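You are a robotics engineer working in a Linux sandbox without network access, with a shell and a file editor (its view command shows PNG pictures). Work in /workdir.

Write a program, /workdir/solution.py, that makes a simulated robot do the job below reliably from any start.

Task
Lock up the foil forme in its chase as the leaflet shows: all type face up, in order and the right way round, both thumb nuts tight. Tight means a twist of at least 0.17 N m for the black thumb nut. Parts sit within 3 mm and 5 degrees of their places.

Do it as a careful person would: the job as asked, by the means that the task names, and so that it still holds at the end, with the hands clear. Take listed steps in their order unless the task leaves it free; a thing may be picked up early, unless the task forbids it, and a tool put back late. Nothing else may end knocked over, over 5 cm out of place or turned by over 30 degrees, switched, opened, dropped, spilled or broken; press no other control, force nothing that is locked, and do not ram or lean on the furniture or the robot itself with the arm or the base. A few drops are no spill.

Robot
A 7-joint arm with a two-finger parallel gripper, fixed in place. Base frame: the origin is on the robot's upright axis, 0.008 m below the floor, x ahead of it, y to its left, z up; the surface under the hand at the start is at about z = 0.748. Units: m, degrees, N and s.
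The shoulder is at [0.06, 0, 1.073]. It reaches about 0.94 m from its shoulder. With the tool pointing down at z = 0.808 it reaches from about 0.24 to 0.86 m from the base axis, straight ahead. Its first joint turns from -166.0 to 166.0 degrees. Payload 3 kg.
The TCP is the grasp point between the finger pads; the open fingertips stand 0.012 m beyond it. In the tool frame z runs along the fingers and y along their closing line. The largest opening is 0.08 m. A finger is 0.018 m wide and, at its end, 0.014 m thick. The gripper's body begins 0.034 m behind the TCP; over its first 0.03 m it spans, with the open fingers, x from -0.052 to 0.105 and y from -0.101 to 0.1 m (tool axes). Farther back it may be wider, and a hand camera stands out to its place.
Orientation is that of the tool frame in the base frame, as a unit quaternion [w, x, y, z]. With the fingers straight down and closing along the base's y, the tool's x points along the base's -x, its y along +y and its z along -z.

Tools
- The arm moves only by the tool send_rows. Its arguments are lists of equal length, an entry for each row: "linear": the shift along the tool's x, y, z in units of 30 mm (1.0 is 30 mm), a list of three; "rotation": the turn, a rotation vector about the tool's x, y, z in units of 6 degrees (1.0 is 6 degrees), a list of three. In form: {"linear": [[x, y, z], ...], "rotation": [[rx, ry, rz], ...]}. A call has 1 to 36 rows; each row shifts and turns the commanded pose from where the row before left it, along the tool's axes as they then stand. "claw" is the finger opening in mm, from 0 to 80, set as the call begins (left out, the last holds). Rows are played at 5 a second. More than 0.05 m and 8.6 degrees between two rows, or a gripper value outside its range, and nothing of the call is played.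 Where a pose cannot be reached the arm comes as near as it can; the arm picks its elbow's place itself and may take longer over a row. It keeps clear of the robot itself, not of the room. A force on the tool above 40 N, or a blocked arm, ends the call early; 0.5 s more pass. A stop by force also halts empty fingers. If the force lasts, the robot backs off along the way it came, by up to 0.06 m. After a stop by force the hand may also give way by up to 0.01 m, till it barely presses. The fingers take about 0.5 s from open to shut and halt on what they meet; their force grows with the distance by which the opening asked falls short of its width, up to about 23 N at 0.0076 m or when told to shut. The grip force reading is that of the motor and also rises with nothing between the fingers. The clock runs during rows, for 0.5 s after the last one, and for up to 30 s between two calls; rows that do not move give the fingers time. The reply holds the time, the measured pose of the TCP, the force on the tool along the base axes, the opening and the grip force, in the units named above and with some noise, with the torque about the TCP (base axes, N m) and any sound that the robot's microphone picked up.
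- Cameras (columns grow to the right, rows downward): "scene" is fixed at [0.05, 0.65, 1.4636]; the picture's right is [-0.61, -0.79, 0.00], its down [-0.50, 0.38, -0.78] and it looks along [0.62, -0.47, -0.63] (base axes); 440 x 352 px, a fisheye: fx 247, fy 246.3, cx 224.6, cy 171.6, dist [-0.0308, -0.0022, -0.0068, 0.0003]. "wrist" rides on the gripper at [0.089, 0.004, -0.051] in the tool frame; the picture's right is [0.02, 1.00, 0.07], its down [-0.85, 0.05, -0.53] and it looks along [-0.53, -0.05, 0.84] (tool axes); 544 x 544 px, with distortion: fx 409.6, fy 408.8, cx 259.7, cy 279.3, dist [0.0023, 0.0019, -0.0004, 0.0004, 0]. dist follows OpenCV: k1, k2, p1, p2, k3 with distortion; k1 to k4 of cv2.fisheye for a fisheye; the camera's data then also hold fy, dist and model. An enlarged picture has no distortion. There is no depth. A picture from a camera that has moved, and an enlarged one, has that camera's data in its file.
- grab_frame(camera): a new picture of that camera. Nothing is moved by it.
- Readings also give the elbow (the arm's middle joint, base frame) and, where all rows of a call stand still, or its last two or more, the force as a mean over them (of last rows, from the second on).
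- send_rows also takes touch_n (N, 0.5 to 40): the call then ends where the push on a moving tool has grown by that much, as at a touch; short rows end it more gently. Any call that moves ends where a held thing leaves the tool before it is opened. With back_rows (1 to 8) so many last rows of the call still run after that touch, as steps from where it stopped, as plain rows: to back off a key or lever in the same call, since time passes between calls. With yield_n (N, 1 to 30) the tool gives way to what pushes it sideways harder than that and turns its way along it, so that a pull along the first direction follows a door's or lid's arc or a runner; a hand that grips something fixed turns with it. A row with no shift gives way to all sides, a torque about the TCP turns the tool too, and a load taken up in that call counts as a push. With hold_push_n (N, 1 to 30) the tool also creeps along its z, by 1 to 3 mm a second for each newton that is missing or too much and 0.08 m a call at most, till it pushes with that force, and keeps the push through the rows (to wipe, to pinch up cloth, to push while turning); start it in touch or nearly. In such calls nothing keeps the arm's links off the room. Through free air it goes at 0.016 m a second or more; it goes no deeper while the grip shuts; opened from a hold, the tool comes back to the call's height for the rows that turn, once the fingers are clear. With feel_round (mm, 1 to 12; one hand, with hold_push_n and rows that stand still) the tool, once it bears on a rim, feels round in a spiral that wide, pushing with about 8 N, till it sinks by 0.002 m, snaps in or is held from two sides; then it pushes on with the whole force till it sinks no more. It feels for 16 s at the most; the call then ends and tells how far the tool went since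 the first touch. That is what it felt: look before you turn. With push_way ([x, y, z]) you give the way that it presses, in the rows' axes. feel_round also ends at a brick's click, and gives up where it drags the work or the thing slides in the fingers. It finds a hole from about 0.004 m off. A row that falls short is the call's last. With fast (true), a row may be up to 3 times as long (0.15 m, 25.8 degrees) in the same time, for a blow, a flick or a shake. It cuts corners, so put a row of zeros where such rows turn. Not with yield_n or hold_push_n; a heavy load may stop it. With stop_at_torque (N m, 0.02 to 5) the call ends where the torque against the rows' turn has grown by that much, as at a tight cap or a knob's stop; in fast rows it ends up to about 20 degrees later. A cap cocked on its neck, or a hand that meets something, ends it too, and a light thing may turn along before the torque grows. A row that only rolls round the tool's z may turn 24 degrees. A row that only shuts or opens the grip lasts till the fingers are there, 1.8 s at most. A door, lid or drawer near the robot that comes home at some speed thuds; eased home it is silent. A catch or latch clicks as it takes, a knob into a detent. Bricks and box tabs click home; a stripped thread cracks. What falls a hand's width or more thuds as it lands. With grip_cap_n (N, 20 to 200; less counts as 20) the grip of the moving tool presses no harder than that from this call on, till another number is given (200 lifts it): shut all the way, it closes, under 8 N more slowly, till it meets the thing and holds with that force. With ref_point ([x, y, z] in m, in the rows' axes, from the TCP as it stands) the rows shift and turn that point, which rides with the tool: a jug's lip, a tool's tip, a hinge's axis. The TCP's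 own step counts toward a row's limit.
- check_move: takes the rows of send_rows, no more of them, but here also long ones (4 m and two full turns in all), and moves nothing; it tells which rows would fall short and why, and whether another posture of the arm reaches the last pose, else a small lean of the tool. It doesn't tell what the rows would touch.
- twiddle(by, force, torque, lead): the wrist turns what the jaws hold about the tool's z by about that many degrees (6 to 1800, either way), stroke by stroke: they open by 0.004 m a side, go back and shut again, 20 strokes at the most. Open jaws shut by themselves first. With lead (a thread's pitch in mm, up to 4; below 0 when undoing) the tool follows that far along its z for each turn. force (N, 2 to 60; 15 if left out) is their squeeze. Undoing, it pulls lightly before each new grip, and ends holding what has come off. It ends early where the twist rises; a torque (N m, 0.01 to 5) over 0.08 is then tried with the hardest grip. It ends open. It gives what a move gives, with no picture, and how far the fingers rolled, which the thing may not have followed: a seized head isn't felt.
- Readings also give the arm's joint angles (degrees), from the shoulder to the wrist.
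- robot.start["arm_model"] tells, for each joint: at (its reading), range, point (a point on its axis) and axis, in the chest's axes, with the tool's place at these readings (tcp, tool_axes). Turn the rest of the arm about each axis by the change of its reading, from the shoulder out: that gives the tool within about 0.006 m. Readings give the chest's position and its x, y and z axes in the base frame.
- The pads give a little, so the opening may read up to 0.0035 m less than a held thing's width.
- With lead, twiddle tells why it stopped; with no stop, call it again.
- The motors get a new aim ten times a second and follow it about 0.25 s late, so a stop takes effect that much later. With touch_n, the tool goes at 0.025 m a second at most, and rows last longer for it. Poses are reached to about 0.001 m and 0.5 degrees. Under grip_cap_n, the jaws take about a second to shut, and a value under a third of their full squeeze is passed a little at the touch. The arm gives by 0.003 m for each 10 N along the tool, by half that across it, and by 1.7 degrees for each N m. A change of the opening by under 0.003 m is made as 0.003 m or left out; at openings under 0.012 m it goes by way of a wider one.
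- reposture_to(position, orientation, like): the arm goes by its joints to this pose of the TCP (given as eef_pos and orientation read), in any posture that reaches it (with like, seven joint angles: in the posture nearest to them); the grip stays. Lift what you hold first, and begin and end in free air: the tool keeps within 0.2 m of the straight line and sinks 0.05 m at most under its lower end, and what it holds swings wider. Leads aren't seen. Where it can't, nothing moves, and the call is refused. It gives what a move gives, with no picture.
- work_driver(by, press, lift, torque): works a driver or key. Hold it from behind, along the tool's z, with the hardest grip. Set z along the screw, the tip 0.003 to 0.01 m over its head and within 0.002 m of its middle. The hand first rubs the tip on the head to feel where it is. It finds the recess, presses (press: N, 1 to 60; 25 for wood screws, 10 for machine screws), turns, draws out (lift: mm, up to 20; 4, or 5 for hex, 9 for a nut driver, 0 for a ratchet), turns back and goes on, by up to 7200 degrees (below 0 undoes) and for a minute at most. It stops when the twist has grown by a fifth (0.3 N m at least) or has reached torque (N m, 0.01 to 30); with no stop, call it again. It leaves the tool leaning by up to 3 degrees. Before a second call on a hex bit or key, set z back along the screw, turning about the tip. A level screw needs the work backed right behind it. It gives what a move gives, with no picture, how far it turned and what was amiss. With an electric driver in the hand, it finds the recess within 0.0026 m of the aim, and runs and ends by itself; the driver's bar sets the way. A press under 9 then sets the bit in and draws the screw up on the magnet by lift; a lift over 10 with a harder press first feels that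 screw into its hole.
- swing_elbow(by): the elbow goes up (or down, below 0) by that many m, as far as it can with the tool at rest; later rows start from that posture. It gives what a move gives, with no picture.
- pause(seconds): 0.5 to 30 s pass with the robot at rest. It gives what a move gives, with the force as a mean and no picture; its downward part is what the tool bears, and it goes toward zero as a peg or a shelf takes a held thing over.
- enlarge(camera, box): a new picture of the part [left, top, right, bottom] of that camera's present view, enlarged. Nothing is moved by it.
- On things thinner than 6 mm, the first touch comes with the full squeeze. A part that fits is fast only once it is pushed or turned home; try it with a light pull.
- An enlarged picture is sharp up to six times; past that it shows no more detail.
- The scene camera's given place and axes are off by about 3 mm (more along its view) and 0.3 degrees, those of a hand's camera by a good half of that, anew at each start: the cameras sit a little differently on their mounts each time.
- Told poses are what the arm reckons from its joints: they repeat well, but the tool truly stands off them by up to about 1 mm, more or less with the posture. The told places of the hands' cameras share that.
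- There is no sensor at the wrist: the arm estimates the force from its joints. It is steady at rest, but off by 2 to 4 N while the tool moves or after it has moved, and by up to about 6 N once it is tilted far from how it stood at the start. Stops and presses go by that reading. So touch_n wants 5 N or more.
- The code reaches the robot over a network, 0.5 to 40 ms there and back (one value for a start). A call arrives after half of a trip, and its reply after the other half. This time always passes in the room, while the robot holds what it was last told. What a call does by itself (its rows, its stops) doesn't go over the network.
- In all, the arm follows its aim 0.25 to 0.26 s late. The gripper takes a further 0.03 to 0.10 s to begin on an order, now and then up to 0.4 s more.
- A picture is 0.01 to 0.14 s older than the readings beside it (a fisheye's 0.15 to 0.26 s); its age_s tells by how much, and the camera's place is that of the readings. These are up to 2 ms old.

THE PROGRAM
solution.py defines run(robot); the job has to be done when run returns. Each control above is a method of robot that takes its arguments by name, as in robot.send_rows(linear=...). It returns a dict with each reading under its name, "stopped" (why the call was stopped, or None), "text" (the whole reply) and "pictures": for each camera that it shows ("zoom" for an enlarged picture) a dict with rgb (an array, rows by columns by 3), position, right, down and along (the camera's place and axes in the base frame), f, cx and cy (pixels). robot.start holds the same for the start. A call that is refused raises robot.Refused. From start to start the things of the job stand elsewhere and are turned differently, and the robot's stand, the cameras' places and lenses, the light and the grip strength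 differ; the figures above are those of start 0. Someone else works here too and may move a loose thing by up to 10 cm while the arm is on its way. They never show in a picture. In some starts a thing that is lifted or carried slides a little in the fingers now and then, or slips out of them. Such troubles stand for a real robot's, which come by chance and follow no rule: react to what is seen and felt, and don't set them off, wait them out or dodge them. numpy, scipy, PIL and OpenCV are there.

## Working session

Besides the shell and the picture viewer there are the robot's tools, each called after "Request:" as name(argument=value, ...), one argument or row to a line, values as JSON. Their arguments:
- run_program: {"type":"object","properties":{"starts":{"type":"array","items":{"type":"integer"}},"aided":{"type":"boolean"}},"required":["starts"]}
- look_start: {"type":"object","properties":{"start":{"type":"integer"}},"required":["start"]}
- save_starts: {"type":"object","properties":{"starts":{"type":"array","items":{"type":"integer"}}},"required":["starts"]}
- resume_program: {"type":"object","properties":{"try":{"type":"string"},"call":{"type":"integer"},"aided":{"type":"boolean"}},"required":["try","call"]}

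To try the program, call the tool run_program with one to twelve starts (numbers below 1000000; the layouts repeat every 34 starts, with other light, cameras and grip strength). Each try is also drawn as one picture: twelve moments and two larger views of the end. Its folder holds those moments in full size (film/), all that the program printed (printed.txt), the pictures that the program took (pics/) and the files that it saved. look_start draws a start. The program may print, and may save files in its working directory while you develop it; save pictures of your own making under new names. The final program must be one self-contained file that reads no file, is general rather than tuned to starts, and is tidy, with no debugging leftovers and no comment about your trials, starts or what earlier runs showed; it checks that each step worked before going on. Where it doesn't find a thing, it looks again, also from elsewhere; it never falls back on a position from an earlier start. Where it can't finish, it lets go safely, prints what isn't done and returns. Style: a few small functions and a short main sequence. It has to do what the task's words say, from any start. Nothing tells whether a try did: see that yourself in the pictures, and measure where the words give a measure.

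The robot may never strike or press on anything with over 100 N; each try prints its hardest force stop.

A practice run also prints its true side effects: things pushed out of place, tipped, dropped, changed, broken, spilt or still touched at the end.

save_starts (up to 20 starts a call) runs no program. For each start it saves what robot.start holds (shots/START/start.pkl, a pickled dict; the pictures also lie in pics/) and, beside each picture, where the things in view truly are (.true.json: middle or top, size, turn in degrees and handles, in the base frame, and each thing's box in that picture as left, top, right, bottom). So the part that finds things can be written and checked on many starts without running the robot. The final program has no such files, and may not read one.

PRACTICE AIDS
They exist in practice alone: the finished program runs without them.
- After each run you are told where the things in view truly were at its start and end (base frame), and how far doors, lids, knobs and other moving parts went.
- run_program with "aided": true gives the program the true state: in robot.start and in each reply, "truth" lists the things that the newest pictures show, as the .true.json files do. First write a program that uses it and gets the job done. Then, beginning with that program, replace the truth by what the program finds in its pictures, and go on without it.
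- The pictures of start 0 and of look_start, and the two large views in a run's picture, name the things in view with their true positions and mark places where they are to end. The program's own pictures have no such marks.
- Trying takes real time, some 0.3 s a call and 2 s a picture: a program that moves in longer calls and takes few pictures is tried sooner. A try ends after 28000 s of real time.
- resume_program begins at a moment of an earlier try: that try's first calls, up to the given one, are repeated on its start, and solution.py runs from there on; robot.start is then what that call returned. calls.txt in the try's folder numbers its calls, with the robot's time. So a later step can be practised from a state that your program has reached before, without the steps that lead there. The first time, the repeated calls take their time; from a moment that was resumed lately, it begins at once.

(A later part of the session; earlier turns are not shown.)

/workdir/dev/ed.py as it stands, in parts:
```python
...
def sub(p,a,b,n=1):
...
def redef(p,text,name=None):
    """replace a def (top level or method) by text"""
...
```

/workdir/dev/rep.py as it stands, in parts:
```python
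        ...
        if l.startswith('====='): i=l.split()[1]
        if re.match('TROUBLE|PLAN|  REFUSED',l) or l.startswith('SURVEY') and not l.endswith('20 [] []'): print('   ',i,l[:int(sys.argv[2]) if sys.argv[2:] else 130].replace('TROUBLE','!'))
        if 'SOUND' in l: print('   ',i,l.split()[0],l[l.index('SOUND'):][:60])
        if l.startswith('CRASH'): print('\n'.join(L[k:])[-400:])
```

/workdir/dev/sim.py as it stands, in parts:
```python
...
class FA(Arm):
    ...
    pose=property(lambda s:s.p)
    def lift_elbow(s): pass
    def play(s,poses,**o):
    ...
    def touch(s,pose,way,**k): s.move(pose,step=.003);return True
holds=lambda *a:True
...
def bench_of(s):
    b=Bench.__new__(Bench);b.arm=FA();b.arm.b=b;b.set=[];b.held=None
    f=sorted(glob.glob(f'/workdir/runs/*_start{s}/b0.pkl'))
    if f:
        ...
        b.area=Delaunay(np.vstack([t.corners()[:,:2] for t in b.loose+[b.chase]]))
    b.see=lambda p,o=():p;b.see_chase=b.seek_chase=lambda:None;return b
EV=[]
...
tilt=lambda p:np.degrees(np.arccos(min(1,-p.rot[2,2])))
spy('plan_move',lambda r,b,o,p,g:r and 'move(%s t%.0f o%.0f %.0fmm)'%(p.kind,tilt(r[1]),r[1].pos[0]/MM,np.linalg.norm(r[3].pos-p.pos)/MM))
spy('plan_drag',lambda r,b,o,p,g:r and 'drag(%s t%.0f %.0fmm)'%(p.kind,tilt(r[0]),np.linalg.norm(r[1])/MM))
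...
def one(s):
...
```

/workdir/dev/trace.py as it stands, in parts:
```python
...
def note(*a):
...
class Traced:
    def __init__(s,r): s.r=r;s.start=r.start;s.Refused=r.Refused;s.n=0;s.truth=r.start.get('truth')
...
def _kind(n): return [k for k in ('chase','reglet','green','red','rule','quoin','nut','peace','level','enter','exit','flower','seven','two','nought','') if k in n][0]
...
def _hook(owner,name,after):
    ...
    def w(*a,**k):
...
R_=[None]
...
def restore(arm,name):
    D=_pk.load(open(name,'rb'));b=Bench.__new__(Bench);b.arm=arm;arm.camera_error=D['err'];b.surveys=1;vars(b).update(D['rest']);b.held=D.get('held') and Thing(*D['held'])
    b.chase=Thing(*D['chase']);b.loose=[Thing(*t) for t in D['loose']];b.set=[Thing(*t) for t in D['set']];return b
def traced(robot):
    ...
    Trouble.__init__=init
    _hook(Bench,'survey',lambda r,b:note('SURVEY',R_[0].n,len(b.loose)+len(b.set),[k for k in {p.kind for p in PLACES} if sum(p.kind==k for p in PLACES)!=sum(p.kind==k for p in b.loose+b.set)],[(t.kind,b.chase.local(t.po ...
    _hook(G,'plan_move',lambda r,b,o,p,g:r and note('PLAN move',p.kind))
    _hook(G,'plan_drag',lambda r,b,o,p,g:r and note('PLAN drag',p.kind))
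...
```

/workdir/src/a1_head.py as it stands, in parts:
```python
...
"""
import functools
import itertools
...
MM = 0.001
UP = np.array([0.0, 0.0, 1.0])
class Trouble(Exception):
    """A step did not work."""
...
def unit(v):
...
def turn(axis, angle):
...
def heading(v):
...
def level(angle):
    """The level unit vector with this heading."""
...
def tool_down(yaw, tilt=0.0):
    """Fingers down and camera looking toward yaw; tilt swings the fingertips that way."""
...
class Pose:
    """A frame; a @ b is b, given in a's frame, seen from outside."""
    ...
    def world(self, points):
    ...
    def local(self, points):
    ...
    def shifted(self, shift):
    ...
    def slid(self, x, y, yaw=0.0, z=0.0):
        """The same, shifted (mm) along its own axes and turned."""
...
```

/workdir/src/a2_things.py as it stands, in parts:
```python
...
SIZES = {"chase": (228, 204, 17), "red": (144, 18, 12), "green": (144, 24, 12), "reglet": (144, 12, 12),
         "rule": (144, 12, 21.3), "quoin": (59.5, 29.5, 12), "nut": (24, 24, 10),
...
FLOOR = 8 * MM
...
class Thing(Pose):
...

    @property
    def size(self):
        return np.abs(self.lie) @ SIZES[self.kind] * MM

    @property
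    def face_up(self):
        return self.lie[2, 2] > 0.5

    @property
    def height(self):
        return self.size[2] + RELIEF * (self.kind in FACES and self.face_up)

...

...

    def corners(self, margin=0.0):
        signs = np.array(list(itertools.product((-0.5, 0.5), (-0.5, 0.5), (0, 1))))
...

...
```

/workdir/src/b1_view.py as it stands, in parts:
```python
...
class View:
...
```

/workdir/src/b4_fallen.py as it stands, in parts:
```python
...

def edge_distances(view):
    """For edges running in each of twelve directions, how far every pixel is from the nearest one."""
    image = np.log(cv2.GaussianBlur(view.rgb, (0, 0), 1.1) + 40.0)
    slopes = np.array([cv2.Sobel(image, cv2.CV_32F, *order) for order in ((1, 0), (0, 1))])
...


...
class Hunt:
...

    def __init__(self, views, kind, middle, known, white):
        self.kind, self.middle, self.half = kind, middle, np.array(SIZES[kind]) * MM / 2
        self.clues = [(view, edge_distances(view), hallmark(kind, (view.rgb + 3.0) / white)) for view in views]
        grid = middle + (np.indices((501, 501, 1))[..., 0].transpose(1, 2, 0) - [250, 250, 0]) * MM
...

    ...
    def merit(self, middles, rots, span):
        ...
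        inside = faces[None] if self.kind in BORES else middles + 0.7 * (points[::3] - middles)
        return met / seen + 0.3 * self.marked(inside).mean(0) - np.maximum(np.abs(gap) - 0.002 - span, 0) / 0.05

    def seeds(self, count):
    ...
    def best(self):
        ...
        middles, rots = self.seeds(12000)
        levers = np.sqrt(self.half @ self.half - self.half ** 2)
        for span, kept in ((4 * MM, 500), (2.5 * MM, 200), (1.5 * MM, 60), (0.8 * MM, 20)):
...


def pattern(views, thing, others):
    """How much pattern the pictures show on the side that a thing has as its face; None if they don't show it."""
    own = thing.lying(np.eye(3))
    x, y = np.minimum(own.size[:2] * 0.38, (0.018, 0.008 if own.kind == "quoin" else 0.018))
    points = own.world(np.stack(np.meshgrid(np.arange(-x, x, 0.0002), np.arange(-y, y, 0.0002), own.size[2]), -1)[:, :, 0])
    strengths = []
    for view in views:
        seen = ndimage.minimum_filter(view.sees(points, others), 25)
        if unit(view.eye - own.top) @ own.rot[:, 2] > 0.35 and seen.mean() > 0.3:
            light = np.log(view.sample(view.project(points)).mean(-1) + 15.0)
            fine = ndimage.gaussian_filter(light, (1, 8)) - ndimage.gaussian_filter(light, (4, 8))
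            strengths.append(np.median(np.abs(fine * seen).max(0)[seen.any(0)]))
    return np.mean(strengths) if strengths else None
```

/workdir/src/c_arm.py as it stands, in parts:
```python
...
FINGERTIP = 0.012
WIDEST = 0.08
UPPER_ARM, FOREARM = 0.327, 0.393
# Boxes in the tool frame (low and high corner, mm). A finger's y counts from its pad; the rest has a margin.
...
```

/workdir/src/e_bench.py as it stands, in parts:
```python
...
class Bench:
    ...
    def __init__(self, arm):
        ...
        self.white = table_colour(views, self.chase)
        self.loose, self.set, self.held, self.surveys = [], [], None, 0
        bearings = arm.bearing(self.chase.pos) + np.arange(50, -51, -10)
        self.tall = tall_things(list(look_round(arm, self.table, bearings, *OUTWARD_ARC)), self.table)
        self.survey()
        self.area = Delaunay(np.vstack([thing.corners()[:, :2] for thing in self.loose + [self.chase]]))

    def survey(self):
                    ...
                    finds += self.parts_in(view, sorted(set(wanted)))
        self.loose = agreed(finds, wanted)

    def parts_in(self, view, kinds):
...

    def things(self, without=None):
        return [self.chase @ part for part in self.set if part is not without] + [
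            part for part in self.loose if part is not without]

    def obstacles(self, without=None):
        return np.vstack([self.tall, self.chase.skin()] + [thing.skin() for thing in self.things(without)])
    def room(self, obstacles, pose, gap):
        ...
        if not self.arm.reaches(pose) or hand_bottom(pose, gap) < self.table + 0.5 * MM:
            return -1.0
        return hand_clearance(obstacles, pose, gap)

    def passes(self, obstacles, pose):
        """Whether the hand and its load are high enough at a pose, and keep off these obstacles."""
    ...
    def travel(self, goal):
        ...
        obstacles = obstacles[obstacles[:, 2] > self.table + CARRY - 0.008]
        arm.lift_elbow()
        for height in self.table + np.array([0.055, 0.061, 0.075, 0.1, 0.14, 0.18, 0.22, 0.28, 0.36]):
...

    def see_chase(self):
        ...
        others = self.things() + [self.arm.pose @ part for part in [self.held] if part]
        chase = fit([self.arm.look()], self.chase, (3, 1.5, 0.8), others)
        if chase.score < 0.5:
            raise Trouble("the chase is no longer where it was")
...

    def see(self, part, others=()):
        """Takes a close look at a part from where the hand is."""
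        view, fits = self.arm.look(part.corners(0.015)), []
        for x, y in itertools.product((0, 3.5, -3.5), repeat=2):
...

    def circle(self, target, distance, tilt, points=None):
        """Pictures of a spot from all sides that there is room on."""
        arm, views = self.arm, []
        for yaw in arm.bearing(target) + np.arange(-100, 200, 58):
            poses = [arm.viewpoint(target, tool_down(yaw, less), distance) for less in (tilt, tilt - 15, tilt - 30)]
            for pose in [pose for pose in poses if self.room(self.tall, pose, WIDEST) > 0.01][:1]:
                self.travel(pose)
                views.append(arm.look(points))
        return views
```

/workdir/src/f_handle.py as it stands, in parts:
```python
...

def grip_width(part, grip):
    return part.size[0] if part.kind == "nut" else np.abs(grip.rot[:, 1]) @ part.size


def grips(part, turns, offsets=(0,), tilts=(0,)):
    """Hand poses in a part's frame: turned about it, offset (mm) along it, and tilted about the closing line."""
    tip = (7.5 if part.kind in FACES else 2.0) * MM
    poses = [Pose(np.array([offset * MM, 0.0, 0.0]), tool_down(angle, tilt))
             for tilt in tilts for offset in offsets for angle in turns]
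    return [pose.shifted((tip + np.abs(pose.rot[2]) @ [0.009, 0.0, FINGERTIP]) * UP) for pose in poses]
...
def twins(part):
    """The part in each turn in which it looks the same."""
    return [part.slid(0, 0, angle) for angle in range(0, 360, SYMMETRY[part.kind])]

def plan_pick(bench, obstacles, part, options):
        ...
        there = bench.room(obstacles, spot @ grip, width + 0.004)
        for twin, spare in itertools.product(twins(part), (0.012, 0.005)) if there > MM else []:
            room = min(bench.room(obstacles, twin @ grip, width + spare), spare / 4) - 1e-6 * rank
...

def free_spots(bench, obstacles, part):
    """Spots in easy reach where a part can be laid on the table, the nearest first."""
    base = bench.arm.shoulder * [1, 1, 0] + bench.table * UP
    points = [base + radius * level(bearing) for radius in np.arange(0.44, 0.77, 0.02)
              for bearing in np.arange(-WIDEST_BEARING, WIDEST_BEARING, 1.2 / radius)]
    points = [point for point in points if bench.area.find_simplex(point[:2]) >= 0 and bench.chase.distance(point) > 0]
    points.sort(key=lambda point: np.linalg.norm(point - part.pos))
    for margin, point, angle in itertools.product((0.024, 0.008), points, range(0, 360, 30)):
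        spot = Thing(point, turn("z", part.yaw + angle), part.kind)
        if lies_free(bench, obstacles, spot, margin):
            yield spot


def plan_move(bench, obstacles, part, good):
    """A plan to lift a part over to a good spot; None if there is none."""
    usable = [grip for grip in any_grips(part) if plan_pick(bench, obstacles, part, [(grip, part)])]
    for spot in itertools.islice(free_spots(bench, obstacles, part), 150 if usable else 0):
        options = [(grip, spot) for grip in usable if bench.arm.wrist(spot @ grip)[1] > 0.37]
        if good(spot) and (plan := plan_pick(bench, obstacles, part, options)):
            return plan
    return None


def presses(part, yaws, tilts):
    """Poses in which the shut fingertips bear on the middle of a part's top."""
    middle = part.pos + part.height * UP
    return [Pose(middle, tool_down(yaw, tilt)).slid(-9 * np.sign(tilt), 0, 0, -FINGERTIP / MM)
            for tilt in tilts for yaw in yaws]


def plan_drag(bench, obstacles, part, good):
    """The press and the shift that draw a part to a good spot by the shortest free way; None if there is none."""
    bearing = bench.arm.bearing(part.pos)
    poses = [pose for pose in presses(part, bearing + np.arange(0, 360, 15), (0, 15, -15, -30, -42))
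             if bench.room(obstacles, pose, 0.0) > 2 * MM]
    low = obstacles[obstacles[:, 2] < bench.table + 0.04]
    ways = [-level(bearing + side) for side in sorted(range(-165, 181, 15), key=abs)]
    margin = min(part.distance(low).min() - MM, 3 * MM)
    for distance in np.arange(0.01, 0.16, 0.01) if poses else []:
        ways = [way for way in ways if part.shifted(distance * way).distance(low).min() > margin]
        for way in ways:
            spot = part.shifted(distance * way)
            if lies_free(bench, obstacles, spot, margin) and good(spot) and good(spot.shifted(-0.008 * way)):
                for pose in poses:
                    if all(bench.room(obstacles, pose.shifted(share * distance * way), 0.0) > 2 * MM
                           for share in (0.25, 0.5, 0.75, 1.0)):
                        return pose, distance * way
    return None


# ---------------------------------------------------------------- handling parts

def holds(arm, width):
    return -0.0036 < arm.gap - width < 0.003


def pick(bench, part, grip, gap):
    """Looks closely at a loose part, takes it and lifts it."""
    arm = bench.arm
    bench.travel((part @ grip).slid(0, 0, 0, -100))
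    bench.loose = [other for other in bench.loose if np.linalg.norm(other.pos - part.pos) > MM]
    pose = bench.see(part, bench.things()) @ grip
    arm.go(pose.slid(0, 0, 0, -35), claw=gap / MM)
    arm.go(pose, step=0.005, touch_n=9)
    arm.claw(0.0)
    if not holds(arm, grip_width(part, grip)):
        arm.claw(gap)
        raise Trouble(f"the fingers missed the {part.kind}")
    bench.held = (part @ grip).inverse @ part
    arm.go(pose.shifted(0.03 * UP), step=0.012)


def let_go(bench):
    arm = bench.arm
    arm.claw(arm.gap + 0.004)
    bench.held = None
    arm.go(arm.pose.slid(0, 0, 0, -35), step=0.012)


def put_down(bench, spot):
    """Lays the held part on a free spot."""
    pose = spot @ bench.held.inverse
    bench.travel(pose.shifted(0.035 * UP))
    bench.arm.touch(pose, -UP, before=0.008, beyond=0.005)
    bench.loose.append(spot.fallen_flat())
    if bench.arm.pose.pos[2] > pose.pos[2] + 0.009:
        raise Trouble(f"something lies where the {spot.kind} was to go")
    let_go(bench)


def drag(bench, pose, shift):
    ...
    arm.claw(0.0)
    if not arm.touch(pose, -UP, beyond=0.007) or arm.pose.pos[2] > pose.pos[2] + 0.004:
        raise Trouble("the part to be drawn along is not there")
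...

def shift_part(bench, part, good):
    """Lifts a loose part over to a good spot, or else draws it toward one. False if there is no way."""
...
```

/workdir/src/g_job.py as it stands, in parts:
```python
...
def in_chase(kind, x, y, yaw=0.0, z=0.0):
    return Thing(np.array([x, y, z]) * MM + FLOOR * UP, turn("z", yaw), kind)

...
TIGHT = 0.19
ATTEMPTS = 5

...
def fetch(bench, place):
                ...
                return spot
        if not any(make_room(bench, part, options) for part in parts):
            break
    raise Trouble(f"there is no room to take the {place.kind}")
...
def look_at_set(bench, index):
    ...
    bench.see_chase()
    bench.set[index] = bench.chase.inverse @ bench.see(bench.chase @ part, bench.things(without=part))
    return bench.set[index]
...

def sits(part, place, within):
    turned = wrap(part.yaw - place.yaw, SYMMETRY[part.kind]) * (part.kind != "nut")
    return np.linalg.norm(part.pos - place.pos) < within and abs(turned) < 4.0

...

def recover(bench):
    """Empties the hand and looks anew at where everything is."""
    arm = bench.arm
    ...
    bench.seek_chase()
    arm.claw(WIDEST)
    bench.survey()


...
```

```bash
cd /workdir && cp -r src bak/src_$(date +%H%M) && cat > /tmp/e.py <<'EOF'
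exec(open('/workdir/dev/ed.py').read())
# ---- finder
sub('b4','''    def __init__(self, views, kind, middle, known, white):
        self.kind, self.middle, self.half = kind, middle, np.array(SIZES[kind]) * MM / 2
''','''    def __init__(self, views, hint, table, known, white):
        kind, middle = hint.kind, np.r_[hint.middle[:2], table]
        self.hint, self.kind, self.middle, self.half = hint, kind, middle, np.array(SIZES[kind]) * MM / 2
''')
sub('b4','''        return met / seen + 0.3 * self.marked(inside).mean(0) - np.maximum(np.abs(gap) - 0.002 - span, 0) / 0.05
''','''        adrift = np.maximum(np.abs(gap) - 0.002 - span, 0) / 0.05 + 0.5 * (self.over_ground(middles) < -0.002)
        return met / seen + 0.3 * self.marked(inside).mean(0) - adrift
''')
sub('b4','''        levers = ''','''        middles[:20], rots[:20] = self.hint.middle, self.hint.rot @ self.hint.lie
        levers = ''')
redef('b4','''
def pattern(views, thing, others):
    """How much pattern shows on the side that a thing has as its face; PLAIN if no picture shows that side."""
    own = thing.lying(np.eye(3))
    reach = np.minimum(own.size[:2] * 0.38, (0.018, 0.008 if own.kind == "quoin" else 0.018))
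    points = own.world(np.dstack(np.meshgrid(*(np.arange(-side, side, 0.2 * MM) for side in reach), own.size[2])))
    strengths = []
    for view in views:
        seen = ndimage.minimum_filter(view.sees(points, others), 25)
        if unit(view.eye - own.top) @ own.rot[:, 2] > 0.3 and seen.mean() > 0.3:
            light = np.log(view.sample(view.project(points)).mean(-1) + 15.0)
            fine = ndimage.gaussian_filter(light, (1, 8)) - ndimage.gaussian_filter(light, (4, 8))
            strengths.append(np.median(np.abs(fine * seen).max(0)[seen.any(0)]))
    return np.mean(strengths) if strengths else PLAIN


def with_face(views, block, others):
    """The block with its face on the side that shows most pattern; a quoin has its pattern underneath."""
    like = [other for other in (replace(block, lie=lie) for lie in LIES) if np.abs(other.size - block.size).max() < 0.0025]
    best = max(like, key=lambda other: pattern(views, other, others) - 1e-4 * other.lie[2, 2])
    return replace(best, lie=best.lie * [1, -1, -1]) if block.kind == "quoin" else best
''')
sub('b4','''fallen

def edge_d''','''fallen

PLAIN = 0.055


def edge_d''')
# ---- things
sub('a2','''    @property
    def height(self)''','''    @property
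    def lean(self):
        return np.degrees(np.arccos(min(self.rot[2, 2], 1.0)))

    @property
    def guessed(self):
        """The same, marked as not yet seen there."""
        return replace(self, score=0.0)

    @property
    def height(self)''')
sub('a2','''    def corners(self''','''    def resting_on(self, point):
        """The block with its middle over a point and its lowest corner at that height."""
        return self.shifted(point - np.r_[self.middle[:2], self.corners()[:, 2].min()])

    def corners(self''')
# ---- arm
redef('c_','''
    def lift_elbow(self, height):
        """Brings the elbow back up; if it has gone far round, by a swing at a safe height."""
        drift = abs(self.state["joint angles"][2])
        if drift > 80.0:
            self.move(self.pose.shifted(max(height - self.pose.pos[2], 0.0) * UP))
            self.swing(self.pose.shifted(0.04 * level(self.bearing(self.pose.pos))))
        elif drift > 45.0:
            self.state = self.robot.swing_elbow(by=0.2)
''')
sub('e_','arm.lift_elbow()','arm.lift_elbow(self.table + 0.3)')
# ---- bench
sub('e_','''        self.survey()
        self.area''','''        self.loose = self.survey()
        self.area''')
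sub('e_','''self.loose, self.set, self.held, self.surveys = [], [], None, 0''','''self.loose, self.set, self.held, self.blocked, self.surveys = [], [], None, [], 0''')
sub('e_','''        self.loose = agreed(finds, wanted)
''','''        return agreed(finds, wanted)

    def look_again(self, least):
        """Surveys anew, and examines every part that is not simply where it was."""
        found, doubtful = self.survey(), {part.kind for part in self.loose if not (part.score and self.ready(part))}
        astray = []
        for old in sorted(self.loose, key=lambda part: part.score):
            if same := [part for part in found if part.kind == old.kind and old.score and self.ready(old)
                        and sits(part, old, 0.004)]:
                found.remove(same[0])
                self.swap(old, same[0])
            else:
                astray.append(old)
        self.loose = [part.guessed if part in astray else part for part in self.loose]
        for old in sorted(astray, key=lambda part: part.kind not in TYPE or part.kind in doubtful):
            hints = [part for part in found if part.kind == old.kind]
            hints = [part for part in hints if not any(same_spot(part, other) for other in self.loose if other.score)]
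            if hints and old.kind in TYPE and old.kind not in doubtful:
                self.swap(old, hints[0])
            else:
                seen = filter(None, (self.examine(hint, least) for hint in hints[:1] + [old]))
                self.swap(old, next(seen, (hints + [old])[0]))
        for part in found:
            count = sum(other.kind == part.kind for other in self.loose + self.set)
            if count < sum(place.kind == part.kind for place in PLACES):
                self.loose += [] if any(same_spot(part, other) for other in self.loose) else [part]

    def swap(self, old, *new):
        """Takes the loose part at old's spot off the list, and puts others on."""
        self.loose.remove(min(self.loose, key=lambda part: np.linalg.norm(part.pos - old.pos) + (part.kind != old.kind)))
        self.loose += new

    def ready(self, part):
        """Whether a loose part stands face up on the table."""
        return part.face_up and part.lean < 1.0 and part.pos[2] < self.table + 0.003

    def ground(self, point):
        """The spot under a point, on the table or on the floor of the chase."""
        return np.r_[point[:2], self.table + FLOOR * (self.chase.distance(point) < 0)]

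    def examine(self, hint, least=0.75):
        """Finds out from all sides how a part near hint lies. None if it isn't there."""
        known = [thing for thing in self.things() if thing.score]
        views = self.circle(hint.top, 0.28, 0.0)
        if len(views) < 3:
            return None
        hunt = Hunt(views, hint, self.table, known + [self.chase], self.white)
        part = max(hunt.best(), hunt.best(), key=lambda thing: thing.score)
        if part.score < least:
            return None
        if part.kind not in ("nut", "reglet"):
            part = with_face(self.circle(part.top, 0.22, 15.0, part.middle + 0.04 * LIES[:, 0]), part, known)
        elif np.allclose(part.size / MM, SIZES[part.kind]):
            part.lie = np.eye(3)
        part = part.on_lowest_side()
        if part.lean > 5.0 or np.abs(part.corners()[::2, 2] - self.ground(part.pos)[2] + MM).max() > 0.005:
            return part.shifted(MM * UP)
        part = part.fallen_flat().resting_on(self.ground(part.middle))
        if part.kind not in TYPE or not part.face_up:
            return part
        finds = [thing for view in views for thing in detect(view, [part.kind], part.pos, 0.035, self.white)]
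        return next(iter(agreed(finds, [part.kind])), None)
''')
sub('e_','''            return -1.0
        return hand_cl''','''            return -1.0
        if any(np.allclose(pose.pos, old.pos, atol=0.004) and np.allclose(pose.rot, old.rot, atol=0.1) for old in self.blocked):
            return -1.0
        return hand_cl''')
redef('e_','''
    def circle(self, target, distance, tilt, points=None):
        """Pictures of a spot from all sides that there is room on."""
        arm, obstacles, views = self.arm, self.obstacles(), []
        sides = np.arange(-100, 200, 58)[::1 if arm.wrist(arm.pose)[0] > -45.0 else -1]
        for yaw in arm.bearing(target) + sides:
            poses = [arm.viewpoint(target, tool_down(yaw, tilt + more), distance) for more in (0, -10, 10, -20, -30, -45)]
            poses = [pose for pose in poses if self.room(obstacles, pose, WIDEST) > 0.01 and arm.wrist(pose)[2] > 18.0]
            if poses:
                self.travel(poses[0])
                views.append(arm.look(points))
        return views
''')
sub('e_','''        arm.lift_elbow(''','''        if self.held and arm.gap < SHUT:
            raise Trouble(f"the {self.held.kind} has slipped out")
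        arm.lift_elbow(''')
sub('c_','WIDEST = 0.08\n','SHUT, WIDEST = 0.007, 0.08\n')
# ---- planning
redef('f_','''
def grip_width(part, grip):
    return min(np.abs(grip.rot[:, 1]) @ part.size, part.size.max() if part.kind == "nut" else 1.0)


def grip_height(height, rot, tip):
    """How far over its underside a part is held, so that the fingertips stay at least tip above that."""
    return max(height - 0.014, tip + np.abs(rot[2]) @ [0.009, 0.0, FINGERTIP])
''')
redef('f_','''
def grips(part, turns, offsets=(0,), tilts=(0,), tip=None):
    """Hand poses in a part's frame: turned about it, offset (mm) along it, and tilted about the closing line."""
    tip = tip or (7.5 if part.size[2] > 0.02 else 2.0) * MM
    poses = [Pose(np.array([offset * MM, 0.0, 0.0]), tool_down(angle, tilt))
             for tilt in tilts for offset in offsets for angle in turns]
    return [pose.shifted(grip_height(part.size[2], pose.rot, tip) * UP) for pose in poses]
''')
redef('f_','''
def any_grips(part, tip=None):
    """All grips by which a part can be lifted, the surest first."""
    tilts = (0, 15, -15, 30, -30, 42, -42)
    if part.size[0] > WIDEST:
        return grips(part, (0, 180), (0, 20, -20, 40, -40, 58, -58), tilts, tip)
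    ends = grips(part, (0, 180), (20, -20), tilts, tip) if part.size[0] > 0.05 else []
    return grips(part, range(0, 360, 30 if part.kind == "nut" and part.face_up else 90), (0,), tilts, tip) + ends


def lifts(part):
    """The ways to move a part without turning it over: how it is held at the end, and the grips for that."""
    flat = part.fallen_flat()
    flat = flat.shifted(part.middle - flat.middle)
    for tip in (None, part.size[2] - 0.007):
        yield flat, any_grips(part, tip)
        if part.lean > 5.0:
            yield part, [part.inverse @ flat @ grip for grip in any_grips(part, tip)]


def quarters(part):
    """How many quarter turns in the fingers it takes to get a part face up."""
    if part.face_up:
        return 0
    return 1 if 0.0 < np.abs(np.cross(UP, part.lie[:, 2])) @ part.size < WIDEST else 2


def turnings(part):
    """The ways to turn a part a quarter nearer to face up; it may be left to drop the last bit by itself."""
    flat = part.fallen_flat()
    for side in range(0, 360, 90):
        axis, length = np.cross(level(side), UP), np.abs(level(side)) @ part.size
        quarter = Rotation.from_rotvec(90 * axis, degrees=True).as_matrix().round()
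        if quarters(part.lying(quarter @ part.lie)) < quarters(part) and np.abs(axis) @ part.size < WIDEST:
            angle = 90.0 - (length < 0.04) * 0.55 * heading((length, part.size[2]))
            tilts = sorted(range(18, 73, 6), key=lambda tilt: abs(tilt - angle / 2))
            rots = [rot for tilt in tilts for rot in (tool_down(side, -tilt), tool_down(side + 180, tilt))]
            yield (replace(flat, rot=flat.rot @ Rotation.from_rotvec(angle * axis, degrees=True).as_matrix()),
                   [Pose(grip_height(part.size[2], rot, 0.002) * UP +
                         (grip_height(length, quarter @ rot, 0.002) - length / 2) * level(side), rot) for rot in rots])
''')
sub('f_','range(0, 360, SYMMETRY[part.kind])]','range(0, 360, SYMMETRY[part.kind] if part.face_up else 360)]')
sub('f_','if there > MM else []:','if there > MM and width < 0.068 else []:')
redef('f_','''
def free_spots(bench, obstacles, part):
    """Spots in easy reach where a part, leaning as it does, can be set on the table; the nearest first."""
    base = bench.arm.shoulder * [1, 1, 0] + bench.table * UP
    points = np.array([base + radius * level(bearing) for radius in np.arange(0.44, 0.77, 0.02)
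                       for bearing in np.arange(-WIDEST_BEARING, WIDEST_BEARING, 1.2 / radius)])
    points = points[(bench.area.find_simplex(points[:, :2]) >= 0) & (bench.chase.distance(points) > 0)]
    points = points[np.linalg.norm(points - part.pos, axis=1).argsort()]
    around = KDTree(obstacles[obstacles[:, 2] < bench.table + 0.05, :2]).query(points[:, :2])[0]
    part = part.resting_on(np.zeros(3))
    flat = part.fallen_flat()
    for margin in (0.024, 0.008):
        for point, angle in itertools.product(points[around > margin + flat.size[:2].min() / 2], range(0, 360, 30)):
            there = Pose(point, turn("z", angle))
            if lies_free(bench, obstacles, there @ flat, margin):
                yield there @ part


def usable(bench, obstacles, part, posed, options):
    """The grips that have room at a part, and keep the hand off the table when the part is set down as posed."""
    posed = posed.resting_on(np.zeros(3))
    return (grip for grip in options if hand_bottom(posed @ grip, grip_width(part, grip)) > MM
            and plan_pick(bench, obstacles, part, [(grip, part)]))


def possible(bench, obstacles, part, ways):
    return any(any(usable(bench, obstacles, part, *way)) for way in ways(part))
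''')
redef('f_','''
def plan_move(bench, obstacles, part, ways, good):
    """A plan to bring a part to a good spot in one of these ways; None if there is none."""
    for posed, options in ways(part):
        options = list(usable(bench, obstacles, part, posed, options))
        for rank, spot in enumerate(free_spots(bench, obstacles, posed) if options else []):
            if rank < 150 or rank % 11 == 0:
                fitting = [(grip, spot) for grip in options if bench.arm.wrist(spot @ grip)[1] > 0.37]
                if good(spot.fallen_flat()) and (plan := plan_pick(bench, obstacles, part, fitting)):
                    return plan
    return None
''')
sub('f_','middle = part.pos + part.height * UP','middle = part.world(part.height * UP) + 0.01 * np.tan(np.radians(part.lean)) * UP')
redef('f_','''
def plan_drag(bench, obstacles, part, good):
    """The press and the shift that draw a part to a good spot by the shortest free way; None if there is none."""
    bearing = bench.arm.bearing(part.pos)
    poses = [pose for pose in presses(part, bearing + np.arange(0, 360, 15), (0, 15, -15, -30, -42))
             if bench.room(obstacles, pose, 0.0) > 2 * MM]
    low = obstacles[obstacles[:, 2] < bench.table + 0.04]

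    def leeway(spot):
        return spot.distance(low[spot.local(low)[:, 2] > 0.003]).min(initial=1.0)

    ways = [-level(bearing + side) for side in sorted(range(-165, 181, 15), key=abs)]
    ways += [level(part.yaw + side) for side in range(0, 360, 90)]
    margin = min(leeway(part) - MM, 3 * MM)
    for distance in np.arange(0.01, 0.16, 0.01) if poses else []:
        ways = [way for way in ways if leeway(part.shifted(distance * way)) > margin]
        for way in ways:
            spot = part.fallen_flat().resting_on(bench.ground(part.middle + distance * way))
            if lies_free(bench, obstacles, spot, margin) and good(spot) and good(spot.shifted(-0.008 * way)):
                for pose in poses:
                    if all(bench.room(obstacles, pose.shifted(share * distance * way), 0.0) > 2 * MM
                           for share in (0.25, 0.5, 0.75, 1.0)):
                        return pose, distance * way
    return None
''')
redef('f_','''
def pick(bench, part, grip, gap):
    """Takes a loose part and lifts it. A grip that turns out to be blocked is not tried again."""
    arm, ready = bench.arm, bench.ready(part)
    bench.blocked.append(pose := part @ grip)
    bench.travel(pose.slid(0, 0, 0, -100 if ready else -50))
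    bench.blocked.pop()
    bench.blocked.append(pose := bench.see(part, bench.things(without=part)) @ grip if ready else pose)
    arm.go(pose.slid(0, 0, 0, -35), claw=gap / MM)
    arm.go(pose, step=0.005, touch_n=9)
    bench.blocked.pop()
    arm.claw(0.0)
    if not (holds(arm, grip_width(part, grip)) or part.lean > 5.0 and arm.gap > SHUT):
        arm.claw(gap)
        arm.go(pose.slid(0, 0, 0, -35), step=0.012)
        raise Trouble(f"the fingers missed the {part.kind}")
    bench.swap(part)
    bench.held = (part @ grip).inverse @ (part if ready else part.guessed)
    arm.go(pose.shifted(0.03 * UP), step=0.012, **({} if ready else {"touch_n": 14}))
''')
redef('f_','''
def let_go(bench):
    arm = bench.arm
    arm.claw(arm.gap + 0.004)
    bench.held = None
    arm.go(arm.pose.slid(0, 0, 0, -35), step=0.012)
''')
redef('f_','''
def put_down(bench, spot):
    """Sets the held part on a free spot."""
    arm, pose = bench.arm, spot @ bench.held.inverse
    bench.travel(pose.shifted(0.035 * UP))
    arm.touch(pose, -UP, before=0.008, beyond=0.005)
    sure = bench.held.score and arm.gap > SHUT and arm.pose.pos[2] < pose.pos[2] + 0.007
    bench.loose.append(spot.fallen_flat() if sure else spot.fallen_flat().guessed)
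    let_go(bench)
''')
sub('f_','pose.pos[2] + 0.004:','pose.pos[2] + 0.006:')
redef('f_','''
def carry_over(bench, part, ways, good):
    """Brings a loose part to a good spot in one of these ways. False if none is open."""
    if plan := plan_move(bench, bench.obstacles(without=part), part, ways, good):
        pick(bench, *plan[:3])
        put_down(bench, plan[3])
    return bool(plan)


def shift_part(bench, part, good):
    """Lifts a loose part over to a good spot, or else draws it toward one. False if there is no way."""
    if carry_over(bench, part, lifts, good):
        return True
    obstacles = bench.obstacles(without=part)
    liftable = functools.partial(possible, bench, obstacles, ways=lifts)
    plan = plan_drag(bench, obstacles, part, good) or not liftable(part) and plan_drag(bench, obstacles, part, liftable)
    if plan and bench.ready(part):
        pose, shift = plan
        bench.travel(pose.slid(0, 0, 0, -100))
        seen = bench.see(part, bench.things(without=part))
        drag(bench, pose.shifted(seen.pos - part.pos), shift)
        bench.travel(pose.shifted(shift).slid(0, 0, 0, -100))
        bench.swap(part, bench.see(seen.shifted(shift), bench.things(without=part)))
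    elif plan:
        drag(bench, *plan)
        bench.swap(part, part.shifted(plan[1]).guessed)
    return bool(plan)
''',name='shift_part')
redef('f_','''
def make_room(bench, part, good):
    """Moves a part that can't be taken as it lies to a good spot, or else the nearest part that may be in its way."""
    if shift_part(bench, part, good):
        return True
    front = part.shifted(-0.02 * level(bench.arm.bearing(part.pos)))
    near = {other: front.distance(other.skin()).min() for other in bench.loose if other is not part and other.score}
    return any(shift_part(bench, other, lambda spot: front.distance(spot.skin()).min() > 0.1)
               for other in sorted(near, key=near.get) if near[other] < 0.08)


def tidy_up(bench):
    """Gets every loose part face up on the table."""
    for _ in range(16):
        part = min((part for part in bench.loose if not (part.score and bench.ready(part))),
                   key=lambda part: (part.score > 0, -part.middle[2]), default=None)
        if part is None:
            return
        obstacles = bench.obstacles(without=part)

        def good(spot):
            return bench.ready(spot) or possible(bench, obstacles, spot, turnings)

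        if not part.score:
            bench.arm.claw(WIDEST)
            if not (seen := bench.examine(part)):
                raise Trouble(f"the {part.kind} is not to be found")
            bench.swap(part, seen)
        elif not (carry_over(bench, part, turnings, good) or make_room(bench, part, good)):
            break
    raise Trouble(f"the {part.kind} can't be stood face up")
''')
sub('g_','''        if not any(make_room(bench, part, options) for part in parts):
''','''        if not any(make_room(bench, part, functools.partial(plan_pick, bench, bench.obstacles(without=part), options=options))
                   for part in parts):
''')
redef('e_','''
    def things(self, without=None):
        things = [self.chase @ part for part in self.set] + self.loose
        return [thing for thing in things if without is None or np.linalg.norm(thing.pos - without.pos) > MM]
''')
sub('g_','bench.see(bench.chase @ part, bench.things(without=part))','bench.see(bench.chase @ part)')
sub('e_','def see(self, part, others=()):','def see(self, part, was=None):')
sub('e_','''a part from where the hand is."""
        view, fits = self.arm.look(part.corners(0.015)), []''','''a part from where the hand is; was is its entry in the lists, if that lies elsewhere."""
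        view, others, fits = self.arm.look(part.corners(0.015)), self.things(without=was or part), []''')
sub('f_','bench.see(part, bench.things(without=part))','bench.see(part)',0)
sub('f_','bench.see(seen.shifted(shift), bench.things(without=part))','bench.see(seen.shifted(shift), was=part)')
sub('g_','turn("z", yaw), kind)','turn("z", yaw), kind, score=1.0)')
sub('g_','ATTEMPTS = 5','ATTEMPTS = 9')
redef('g_','''
def empty_hand(bench):
    """Sets down what the hand still holds, or notes where it was lost."""
    arm = bench.arm
    if not bench.held:
        return
    part, obstacles = arm.pose @ bench.held, bench.obstacles()
    arm.claw(0.0)
    if arm.gap < SHUT:
        bench.held = None
        bench.loose.append(part.fallen_flat().resting_on(bench.ground(part.middle)).guessed)
        return
    for posed in (replace(part, rot=turn("z", part.yaw)), part):
        for spot in free_spots(bench, obstacles, posed):
            if bench.room(obstacles, spot @ bench.held.inverse, arm.gap + 0.004) > 0.004:
                return put_down(bench, spot)
    raise Trouble(f"there is nowhere to lay the {part.kind}")


def misplaced(bench, within):
    """The set parts, by number and last first, that a look from above doesn't show in their places."""
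    bench.seek_chase()
    wrong = []
    for index, place in enumerate(PLACES[:len(bench.set)]):
        with contextlib.suppress(Trouble):
            if sits(bench.chase.inverse @ bench.see(bench.chase @ bench.set[index]), place, within):
                continue
        wrong.insert(0, index)
    return wrong


def recover(bench, index, attempt):
    """Empties the hand, looks anew at where everything is, and puts right what has fallen or shifted."""
    empty_hand(bench)
    bench.seek_chase()
    laid = len(bench.set) > index and PLACES[index].kind != "nut"
    if laid:
        bench.loose.append((bench.chase @ bench.set.pop()).guessed)
    bench.look_again(0.75 if attempt < 3 else 0.66)
    place = bench.chase @ PLACES[index]
    for part in [part for part in bench.loose if laid and attempt % 3 and part.kind == place.kind and part.face_up]:
        for twin in twins(part):
            if sits(twin, place, 0.05, 10.0) and twin.lean < 1.0 and abs(twin.pos[2] - place.pos[2]) < MM:
                bench.swap(part)
                bench.set.append(bench.chase.inverse @ replace(twin, score=1.0))
    tidy_up(bench)
    for earlier in misplaced(bench, 2 * MM):
        with contextlib.suppress(Trouble):
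            seat(bench, earlier)
''',name='recover')
sub('g_','recover(bench)\n','recover(bench, index, attempt)\n')
sub('g_','def sits(part, place, within):','def sits(part, place, within, angle=4.0):')
sub('g_','abs(turned) < 4.0','abs(turned) < angle')
sub('a1','import functools','import contextlib\nimport functools')
sub('e_','''0.33))
            chase = fit''','''0.33))
            arm.claw(WIDEST)
            chase = fit''')
sub('f_','''            bench.arm.claw(WIDEST)
            if not (seen''','''            if not (seen''')
sub('e_','''                self.travel(poses[0])
''','''                self.travel(poses[0])
                if arm.gap < 0.07:
                    arm.claw(WIDEST)
''')
p='/workdir/dev/trace.py'
sub(p,"_hook(G,'plan_move',lambda r,b,o,p,g:r and note('PLAN move',p.kind))","_hook(G,'plan_move',lambda r,b,o,p,w,g:r and note('PLAN',w.__name__,p.kind,'tilts %.0f %.0f'%tuple(np.degrees(np.arcsin((x@r[1]).rot[2,0])) for x in(r[0],r[3]))))\n    _hook(Bench,'examine',lambda r,b,h,*a:note('EXAM',R_[0].n,h.kind,r and '%.2f face %s lean %.0f z %.0f moved %.0f chase %.0f'%(r.score,r.lie[:,2].astype(int),r.lean,(r.pos[2]-b.table)/MM,np.linalg.norm(r.middle-h.middle)/MM,b.chase.distance(r.pos)/MM),[(t.get('tilt'),(r.middle-t['centre'])/MM) for t in R_[0].truth or [] if r and _kind(t['name'])==r.kind and np.linalg.norm(r.middle-t['centre'])<.03]))\n    _hook(G,'misplaced',lambda r,*a:r and note('MISPLACED',r))")
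s=open(p).read();a=s.index("    _hook(Bench,'survey'");b=s.index('\n',a)
s=s[:a]+"    _hook(Bench,'survey',lambda r,b:note('SURVEY',R_[0].n,len(r)+len(b.set),[k for k in {p.kind for p in PLACES} if sum(p.kind==k for p in PLACES)!=sum(p.kind==k for p in r+b.set)],[(t.kind,b.chase.local(t.pos)/MM) for t in r if t.pos[2]>b.table+.002]))"+s[b:]
s=s.replace('b.surveys=1;','b.surveys=1;b.blocked=[];')
open(p,'w').write(s)
sub('/workdir/dev/rep.py',"'TROUBLE|PLAN|","'TROUBLE|PLAN|EXAM|MISP|REP|")
sub('/workdir/dev/rep.py',"[-400:])","[-200:])")
p='/workdir/dev/sim.py'
sub(p,'def lift_elbow(s)','def lift_elbow(s,h)')
sub(p,'b.held=None\n    f=','b.held=None;b.blocked=[]\n    f=')
sub(p,"lambda r,b,o,p,g:r and 'move(%s t%.0f o%.0f %.0fmm)'%(p.kind,tilt(r[1]),r[1].pos[0]/MM,","lambda r,b,o,p,w,g:r and w.__name__[:4]+'(%s t%.0f>%.0f %.0fmm)'%(p.kind,tilt(r[0]@r[1]),tilt(r[3]@r[1]),")
EOF
python /tmp/e.py && time python dev/sim.py 0 2 6 7 8 12 16
```

```text
s0 n20 t252 cpu1 0:FAIL the red has slipped out | 1:FAIL the rule has slipped out | 2:FAIL the peace has slipped out | 3:FAIL the level has slipped out | 4:FAIL the enter has slipped out | 5:FAIL the exit has slipped out | 6:FAIL the reglet has slipped out | 7:FAIL the flower has slipped out | 8:lift(seven t30>30 89mm) FAIL the seven has slipped out | 9:FAIL the two has slipped out | 10:FAIL the nought has slipped out | 11:lift(two t0>0 122mm) FAIL the two has slipped out | 12:FAIL the flower has slipped out | 13:FAIL the rule has slipped out | 14:FAIL the green has slipped out | 15:FAIL the green has slipped out | 16:FAIL the quoin has slipped out | 17:FAIL the quoin has slipped out | 18:FAIL the nut has slipped out | 19:FAIL the nut has slipped out
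s2 n20 t232 cpu4 0:FAIL the red has slipped out | 1:FAIL the rule has slipped out | 2:FAIL the peace has slipped out | 3:FAIL the level has slipped out | 4:FAIL the enter has slipped out | 5:FAIL the exit has slipped out | 6:FAIL the reglet has slipped out | 7:FAIL the flower has slipped out | 8:FAIL the seven has slipped out | 9:FAIL the two has slipped out | 10:FAIL the nought has slipped out | 11:FAIL the two has slipped out | 12:lift(flower t0>0 89mm) FAIL the flower has slipped out | 13:FAIL the rule has slipped out | 14:FAIL the green has slipped out | 15:FAIL ere is no room to take the green | 16:FAIL the quoin has slipped out | 17:FAIL the quoin has slipped out | 18:FAIL the nut has slipped out | 19:FAIL the nut has slipped out
s6 n20 t246 cpu1 0:FAIL the red has slipped out | 1:FAIL the rule has slipped out | 2:FAIL the peace has slipped out | 3:FAIL the level has slipped out | 4:FAIL the enter has slipped out | 5:FAIL the exit has slipped out | 6:FAIL the reglet has slipped out | 7:FAIL the flower has slipped out | 8:FAIL the seven has slipped out | 9:FAIL the two has slipped out | 10:FAIL the nought has slipped out | 11:FAIL the two has slipped out | 12:FAIL the flower has slipped out | 13:FAIL the rule has slipped out | 14:FAIL the green has slipped out | 15:FAIL the green has slipped out | 16:FAIL the quoin has slipped out | 17:FAIL the quoin has slipped out | 18:FAIL the nut has slipped out | 19:FAIL the nut has slipped out
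s7 n20 t235 cpu1 0:FAIL the red has slipped out | 1:FAIL the rule has slipped out | 2:FAIL the peace has slipped out | 3:FAIL the level has slipped out | 4:FAIL the enter has slipped out | 5:FAIL the exit has slipped out | 6:FAIL the reglet has slipped out | 7:FAIL the flower has slipped out | 8:FAIL the seven has slipped out | 9:FAIL the two has slipped out | 10:FAIL the nought has slipped out | 11:lift(two t0>0 22mm) FAIL the two has slipped out | 12:FAIL the flower has slipped out | 13:FAIL the rule has slipped out | 14:FAIL the green has slipped out | 15:lift(green t15>15 31mm) FAIL the green has slipped out | 16:FAIL the quoin has slipped out | 17:FAIL the quoin has slipped out | 18:FAIL the nut has slipped out | 19:FAIL the nut has slipped outmultiprocessing.pool.RemoteTraceback: 
"""
Traceback (most recent call last):
  File "/workdir/dev/sim.py", line 53, in one
    (start_nut if place.kind=='nut' else lay_in)(b,fetch(b,place))
                                                   ~~~~~^^^^^^^^^
  File "/workdir/src/g_job.py", line 58, in fetch
    if not any(make_room(bench, part, functools.partial(plan_pick, bench, bench.obstacles(without=part), options=options))
           ~~~^^^^^^^^^^^^^^^^^^^^^^^^^^^^^^^^^^^^^^^^^^^^^^^^^^^^^^^^^^^^^^^^^^^^^^^^^^^^^^^^^^^^^^^^^^^^^^^^^^^^^^^^^^^^
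  File "/workdir/src/g_job.py", line 58, in <genexpr>
    if not any(make_room(bench, part, functools.partial(plan_pick, bench, bench.obstacles(without=part), options=options))
               ~~~~~~~~~^^^^^^^^^^^^^^^^^^^^^^^^^^^^^^^^^^^^^^^^^^^^^^^^^^^^^^^^^^^^^^^^^^^^^^^^^^^^^^^^^^^^^^^^^^^^^^^^^^
  File "/workdir/src/f_handle.py", line 247, in make_room
    if shift_part(bench, part, good):
       ~~~~~~~~~~^^^^^^^^^^^^^^^^^^^
  File "/workdir/src/f_handle.py", line 238, in shift_part
    bench.swap(part, bench.see(seen.shifted(shift), was=part))
                     ~~~~~~~~~^^^^^^^^^^^^^^^^^^^^^^^^^^^^^^^
TypeError: bench_of.<locals>.<lambda>() got an unexpected keyword argument 'was'
"""

The above exception was the direct cause of the following exception:

Traceback (most recent call last):
  File "/workdir/dev/sim.py", line 67, in <module>
    for x in P.imap(one,[int(a) for a in sys.argv[1:]]): print(x)
             ~~~~~~^^^^^^^^^^^^^^^^^^^^^^^^^^^^^^^^^^^^
TypeError: bench_of.<locals>.<lambda>() got an unexpected keyword argument 'was'

real	0m6.297s
user	0m10.585s
sys	0m0.472s
```

```bash
cd /workdir && sed -i 's/^in_fingers=.*/SHUT=-1/; s/b.see=lambda p,o=():p;/b.see=lambda p,was=None:p;b.examine=lambda h,l=0:replace(h.fallen_flat().resting_on(b.ground(h.middle)),score=1.);/' dev/sim.py && python dev/sim.py 0 2 7 8 12 16 | cut -c1-400; cat > /tmp/d.py <<'EOF'
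__name__='x'
exec(open('/workdir/dev/sim.py').read())
b=bench_of(2);b.loose=[t for t in b.loose if t.kind in('green','quoin','nut')]
g=max([t for t in b.loose if t.kind=='green'],key=lambda t:t.pos[0]);b.loose=[t for t in b.loose if t.kind!='green' or t is g]
print(g.pos,np.hypot(*(g.pos-b.arm.shoulder)[:2]),g.yaw-b.arm.bearing(g.pos));o=b.obstacles(g)
for t in(0,15,-15,-30,-42):
    print(t,[(y,'%.0f %.3f %.0f'%b.arm.wrist(p),'%.0f'%(hand_clearance(o,p,0)/MM)) for y in range(0,360,15) for p in presses(g,[b.arm.bearing(g.pos)+y],[t]) if b.arm.wrist(p)[1]<.72])
EOF
python /tmp/d.py; grep -A8 'PLAN drag' runs/024_start2/trace.txt | cut -c1-200
```

```text
s0 n20 t1473 cpu4 8:lift(seven t30>30 89mm) | 11:lift(two t0>0 122mm)
s2 n20 t1391 cpu7 12:lift(flower t0>0 89mm) | 15:FAIL ere is no room to take the green
s7 n20 t1443 cpu3 11:lift(two t0>0 22mm) | 15:lift(green t15>15 31mm)
s8 n20 t1426 cpu6 0:drag(red t15 30mm)
s12 n20 t1443 cpu15 6:drag(reglet t30 60mm) REACH:pick/travel | 13:drag(rule t15 90mm)
s16 n20 t1480 cpu7 6:lift(reglet t0>0 108mm) | 13:drag(rule t30 50mm)
[0.67 0.65 0.75] 0.8862760482526902 87.35362098862922
0 []
15 []
-15 []
-30 []
-42 [(150, '-130 0.719 36', '20'), (165, '-152 0.712 26', '20'), (180, '-180 0.711 23', '20'), (195, '-208 0.712 26', '20'), (210, '130 0.719 36', '20')]
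PLAN drag green
  675 send fetch/<genexpr>/make_room/shift_part/travel/go 31  [609.7 610.7 848.2] F [-1.9 -3.  -0.9] T 0.00 w 59.6 g 0 q [  31   58   20   76  -79   20 -105] 
  676 enlarge fetch/<genexpr>/make_room/shift_part/see/look {'box': [83, 69, 502, 488]}
fit green 0.98 moved [0.65 1.15 0.  ] 0.1 vs true [ 0.13 -0.02  0.73] 0.2
  677 send fetch/<genexpr>/make_room/shift_part/drag/travel/go 9  [664.5 646.  814.7] F [-0.8  0.3 -1.3] T -0.03 w 59.6 g 0 q [  34   79   26   46  -68   26 -127] 
  678 send fetch/<genexpr>/make_room/shift_part/drag/claw 4 {'claw': 0.0} [664.5 646.  814.7] F [-0.9  0.1 -1.3] T -0.01 w 0.0 g 17 q [  34   79   26   46  -68   26 -127] 
  679 send fetch/<genexpr>/make_room/shift_part/drag/touch 10 {'touch_n': 9} [665.  645.1 779.4] F [-1.4 -1.7 -0.4] T -0.05 w 0.0 g 17 q [  36   85   26   38  -67   25 -129] 
  680 send fetch/<genexpr>/make_room/shift_part/drag/touch 9 {'touch_n': 6} [665.2 645.9 774.5] F [-0.5 -1.8  4.8] T -0.07 w 0.0 g 17 q [  37   87   26   36  -66   25 -130] 
TROUBLE 680 <genexpr>/make_room/shift_part/drag the part to be drawn along is not there
--
PLAN drag green
  727 send fetch/<genexpr>/make_room/shift_part/travel/go 36  [592.7 462.2 880. ] F [-2.8 -0.1 -0.9] T -0.07 w 80.0 g 0 q [ 12  41  37 103 -87  45 -74] 
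  728 send fetch/<genexpr>/make_room/shift_part/travel/go 9  [609.6 610.1 848.6] F [-2.   0.7 -1.4] T -0.23 w 80.0 g 0 q [  20   63   38   76  -94   29 -104] 
  729 enlarge fetch/<genexpr>/make_room/shift_part/see/look {'box': [80, 69, 497, 486]}
fit green 0.98 moved [0.46 0.94 0.  ] 0.0 vs true [ 0.39 -0.95  0.73] 0.2
  730 send fetch/<genexpr>/make_room/shift_part/drag/travel/go 9  [665.  646.8 814.4] F [-2.3 -0.9  0.7] T -0.04 w 80.0 g 0 q [  29   83   41   45  -84   31 -126] 
  731 send fetch/<genexpr>/make_room/shift_part/drag/claw 4 {'claw': 0.0} [665.  646.7 814.5] F [-2.2 -1.   0.7] T -0.02 w 0.0 g 16 q [  29   83   41   45  -84   31 -126] 
  732 send fetch/<genexpr>/make_room/shift_part/drag/touch 10 {'touch_n': 9} [665.6 645.9 778.5] F [-1.9 -0.3 -0.4] T -0.15 w 0.0 g 17 q [  32   89   41   36  -82   30 -128] 
  733 send fetch/<genexpr>/make_room/shift_part/drag/touch 9 {'touch_n': 6} [665.5 646.6 774.8] F [-2.1 -0.1  0.4] T -0.11 w 0.0 g 16 q [  33   91   41   34  -82   30 -129] STOP row 8: the force on th
```

```bash
cd /workdir && cat >> /tmp/d.py <<'EOF'
b.set=PLACES[:15];o=b.obstacles(g)
options=[(grip,b.chase@spot) for grip,spot in landings(PLACES[15])]
print([(b.room(o,s@gr,.028),b.arm.wrist(s@gr)) for gr,s in options])
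print(plan_drag(b,o,g,lambda s:plan_pick(b,o,s,options)), possible(b,o,g,lifts),plan_drag(b,o,g,lambda s:possible(b,o,s,lifts)))
print([(t.kind,g.distance(t.skin()).min()) for t in b.loose], g.distance(b.tall[b.tall[:,2]<b.table+.04]).min())
print([b.room(o,p,0) for p in presses(g,b.arm.bearing(g.pos)+np.array([165,180]),[-42])])
EOF
python /tmp/d.py | tail -8; ls runs/*_start2/b0.pkl
```

```text
15 []
-15 []
-30 []
-42 [(150, '-130 0.719 36', '20'), (165, '-152 0.712 26', '20'), (180, '-180 0.711 23', '20'), (195, '-208 0.712 26', '20'), (210, '130 0.719 36', '20')]
[(np.float64(0.004199999999999872), (np.float64(-3.539764164599603), np.float64(0.39237692558647524), np.float64(26.58717520281173))), (np.float64(0.004199999999999869), (np.float64(-183.5397641645996), np.float64(0.39237692558647524), np.float64(26.587175202811753)))]
None False None
[('nut', np.float64(0.6010196711247475)), ('nut', np.float64(0.4508334726930841)), ('quoin', np.float64(0.5212690192801834)), ('quoin', np.float64(0.14650546252089347)), ('green', np.float64(-0.010285714285714334))] 0.08827834089894035
[np.float64(0.02), np.float64(0.02)]
runs/024_start2/b0.pkl
runs/025_start2/b0.pkl
```

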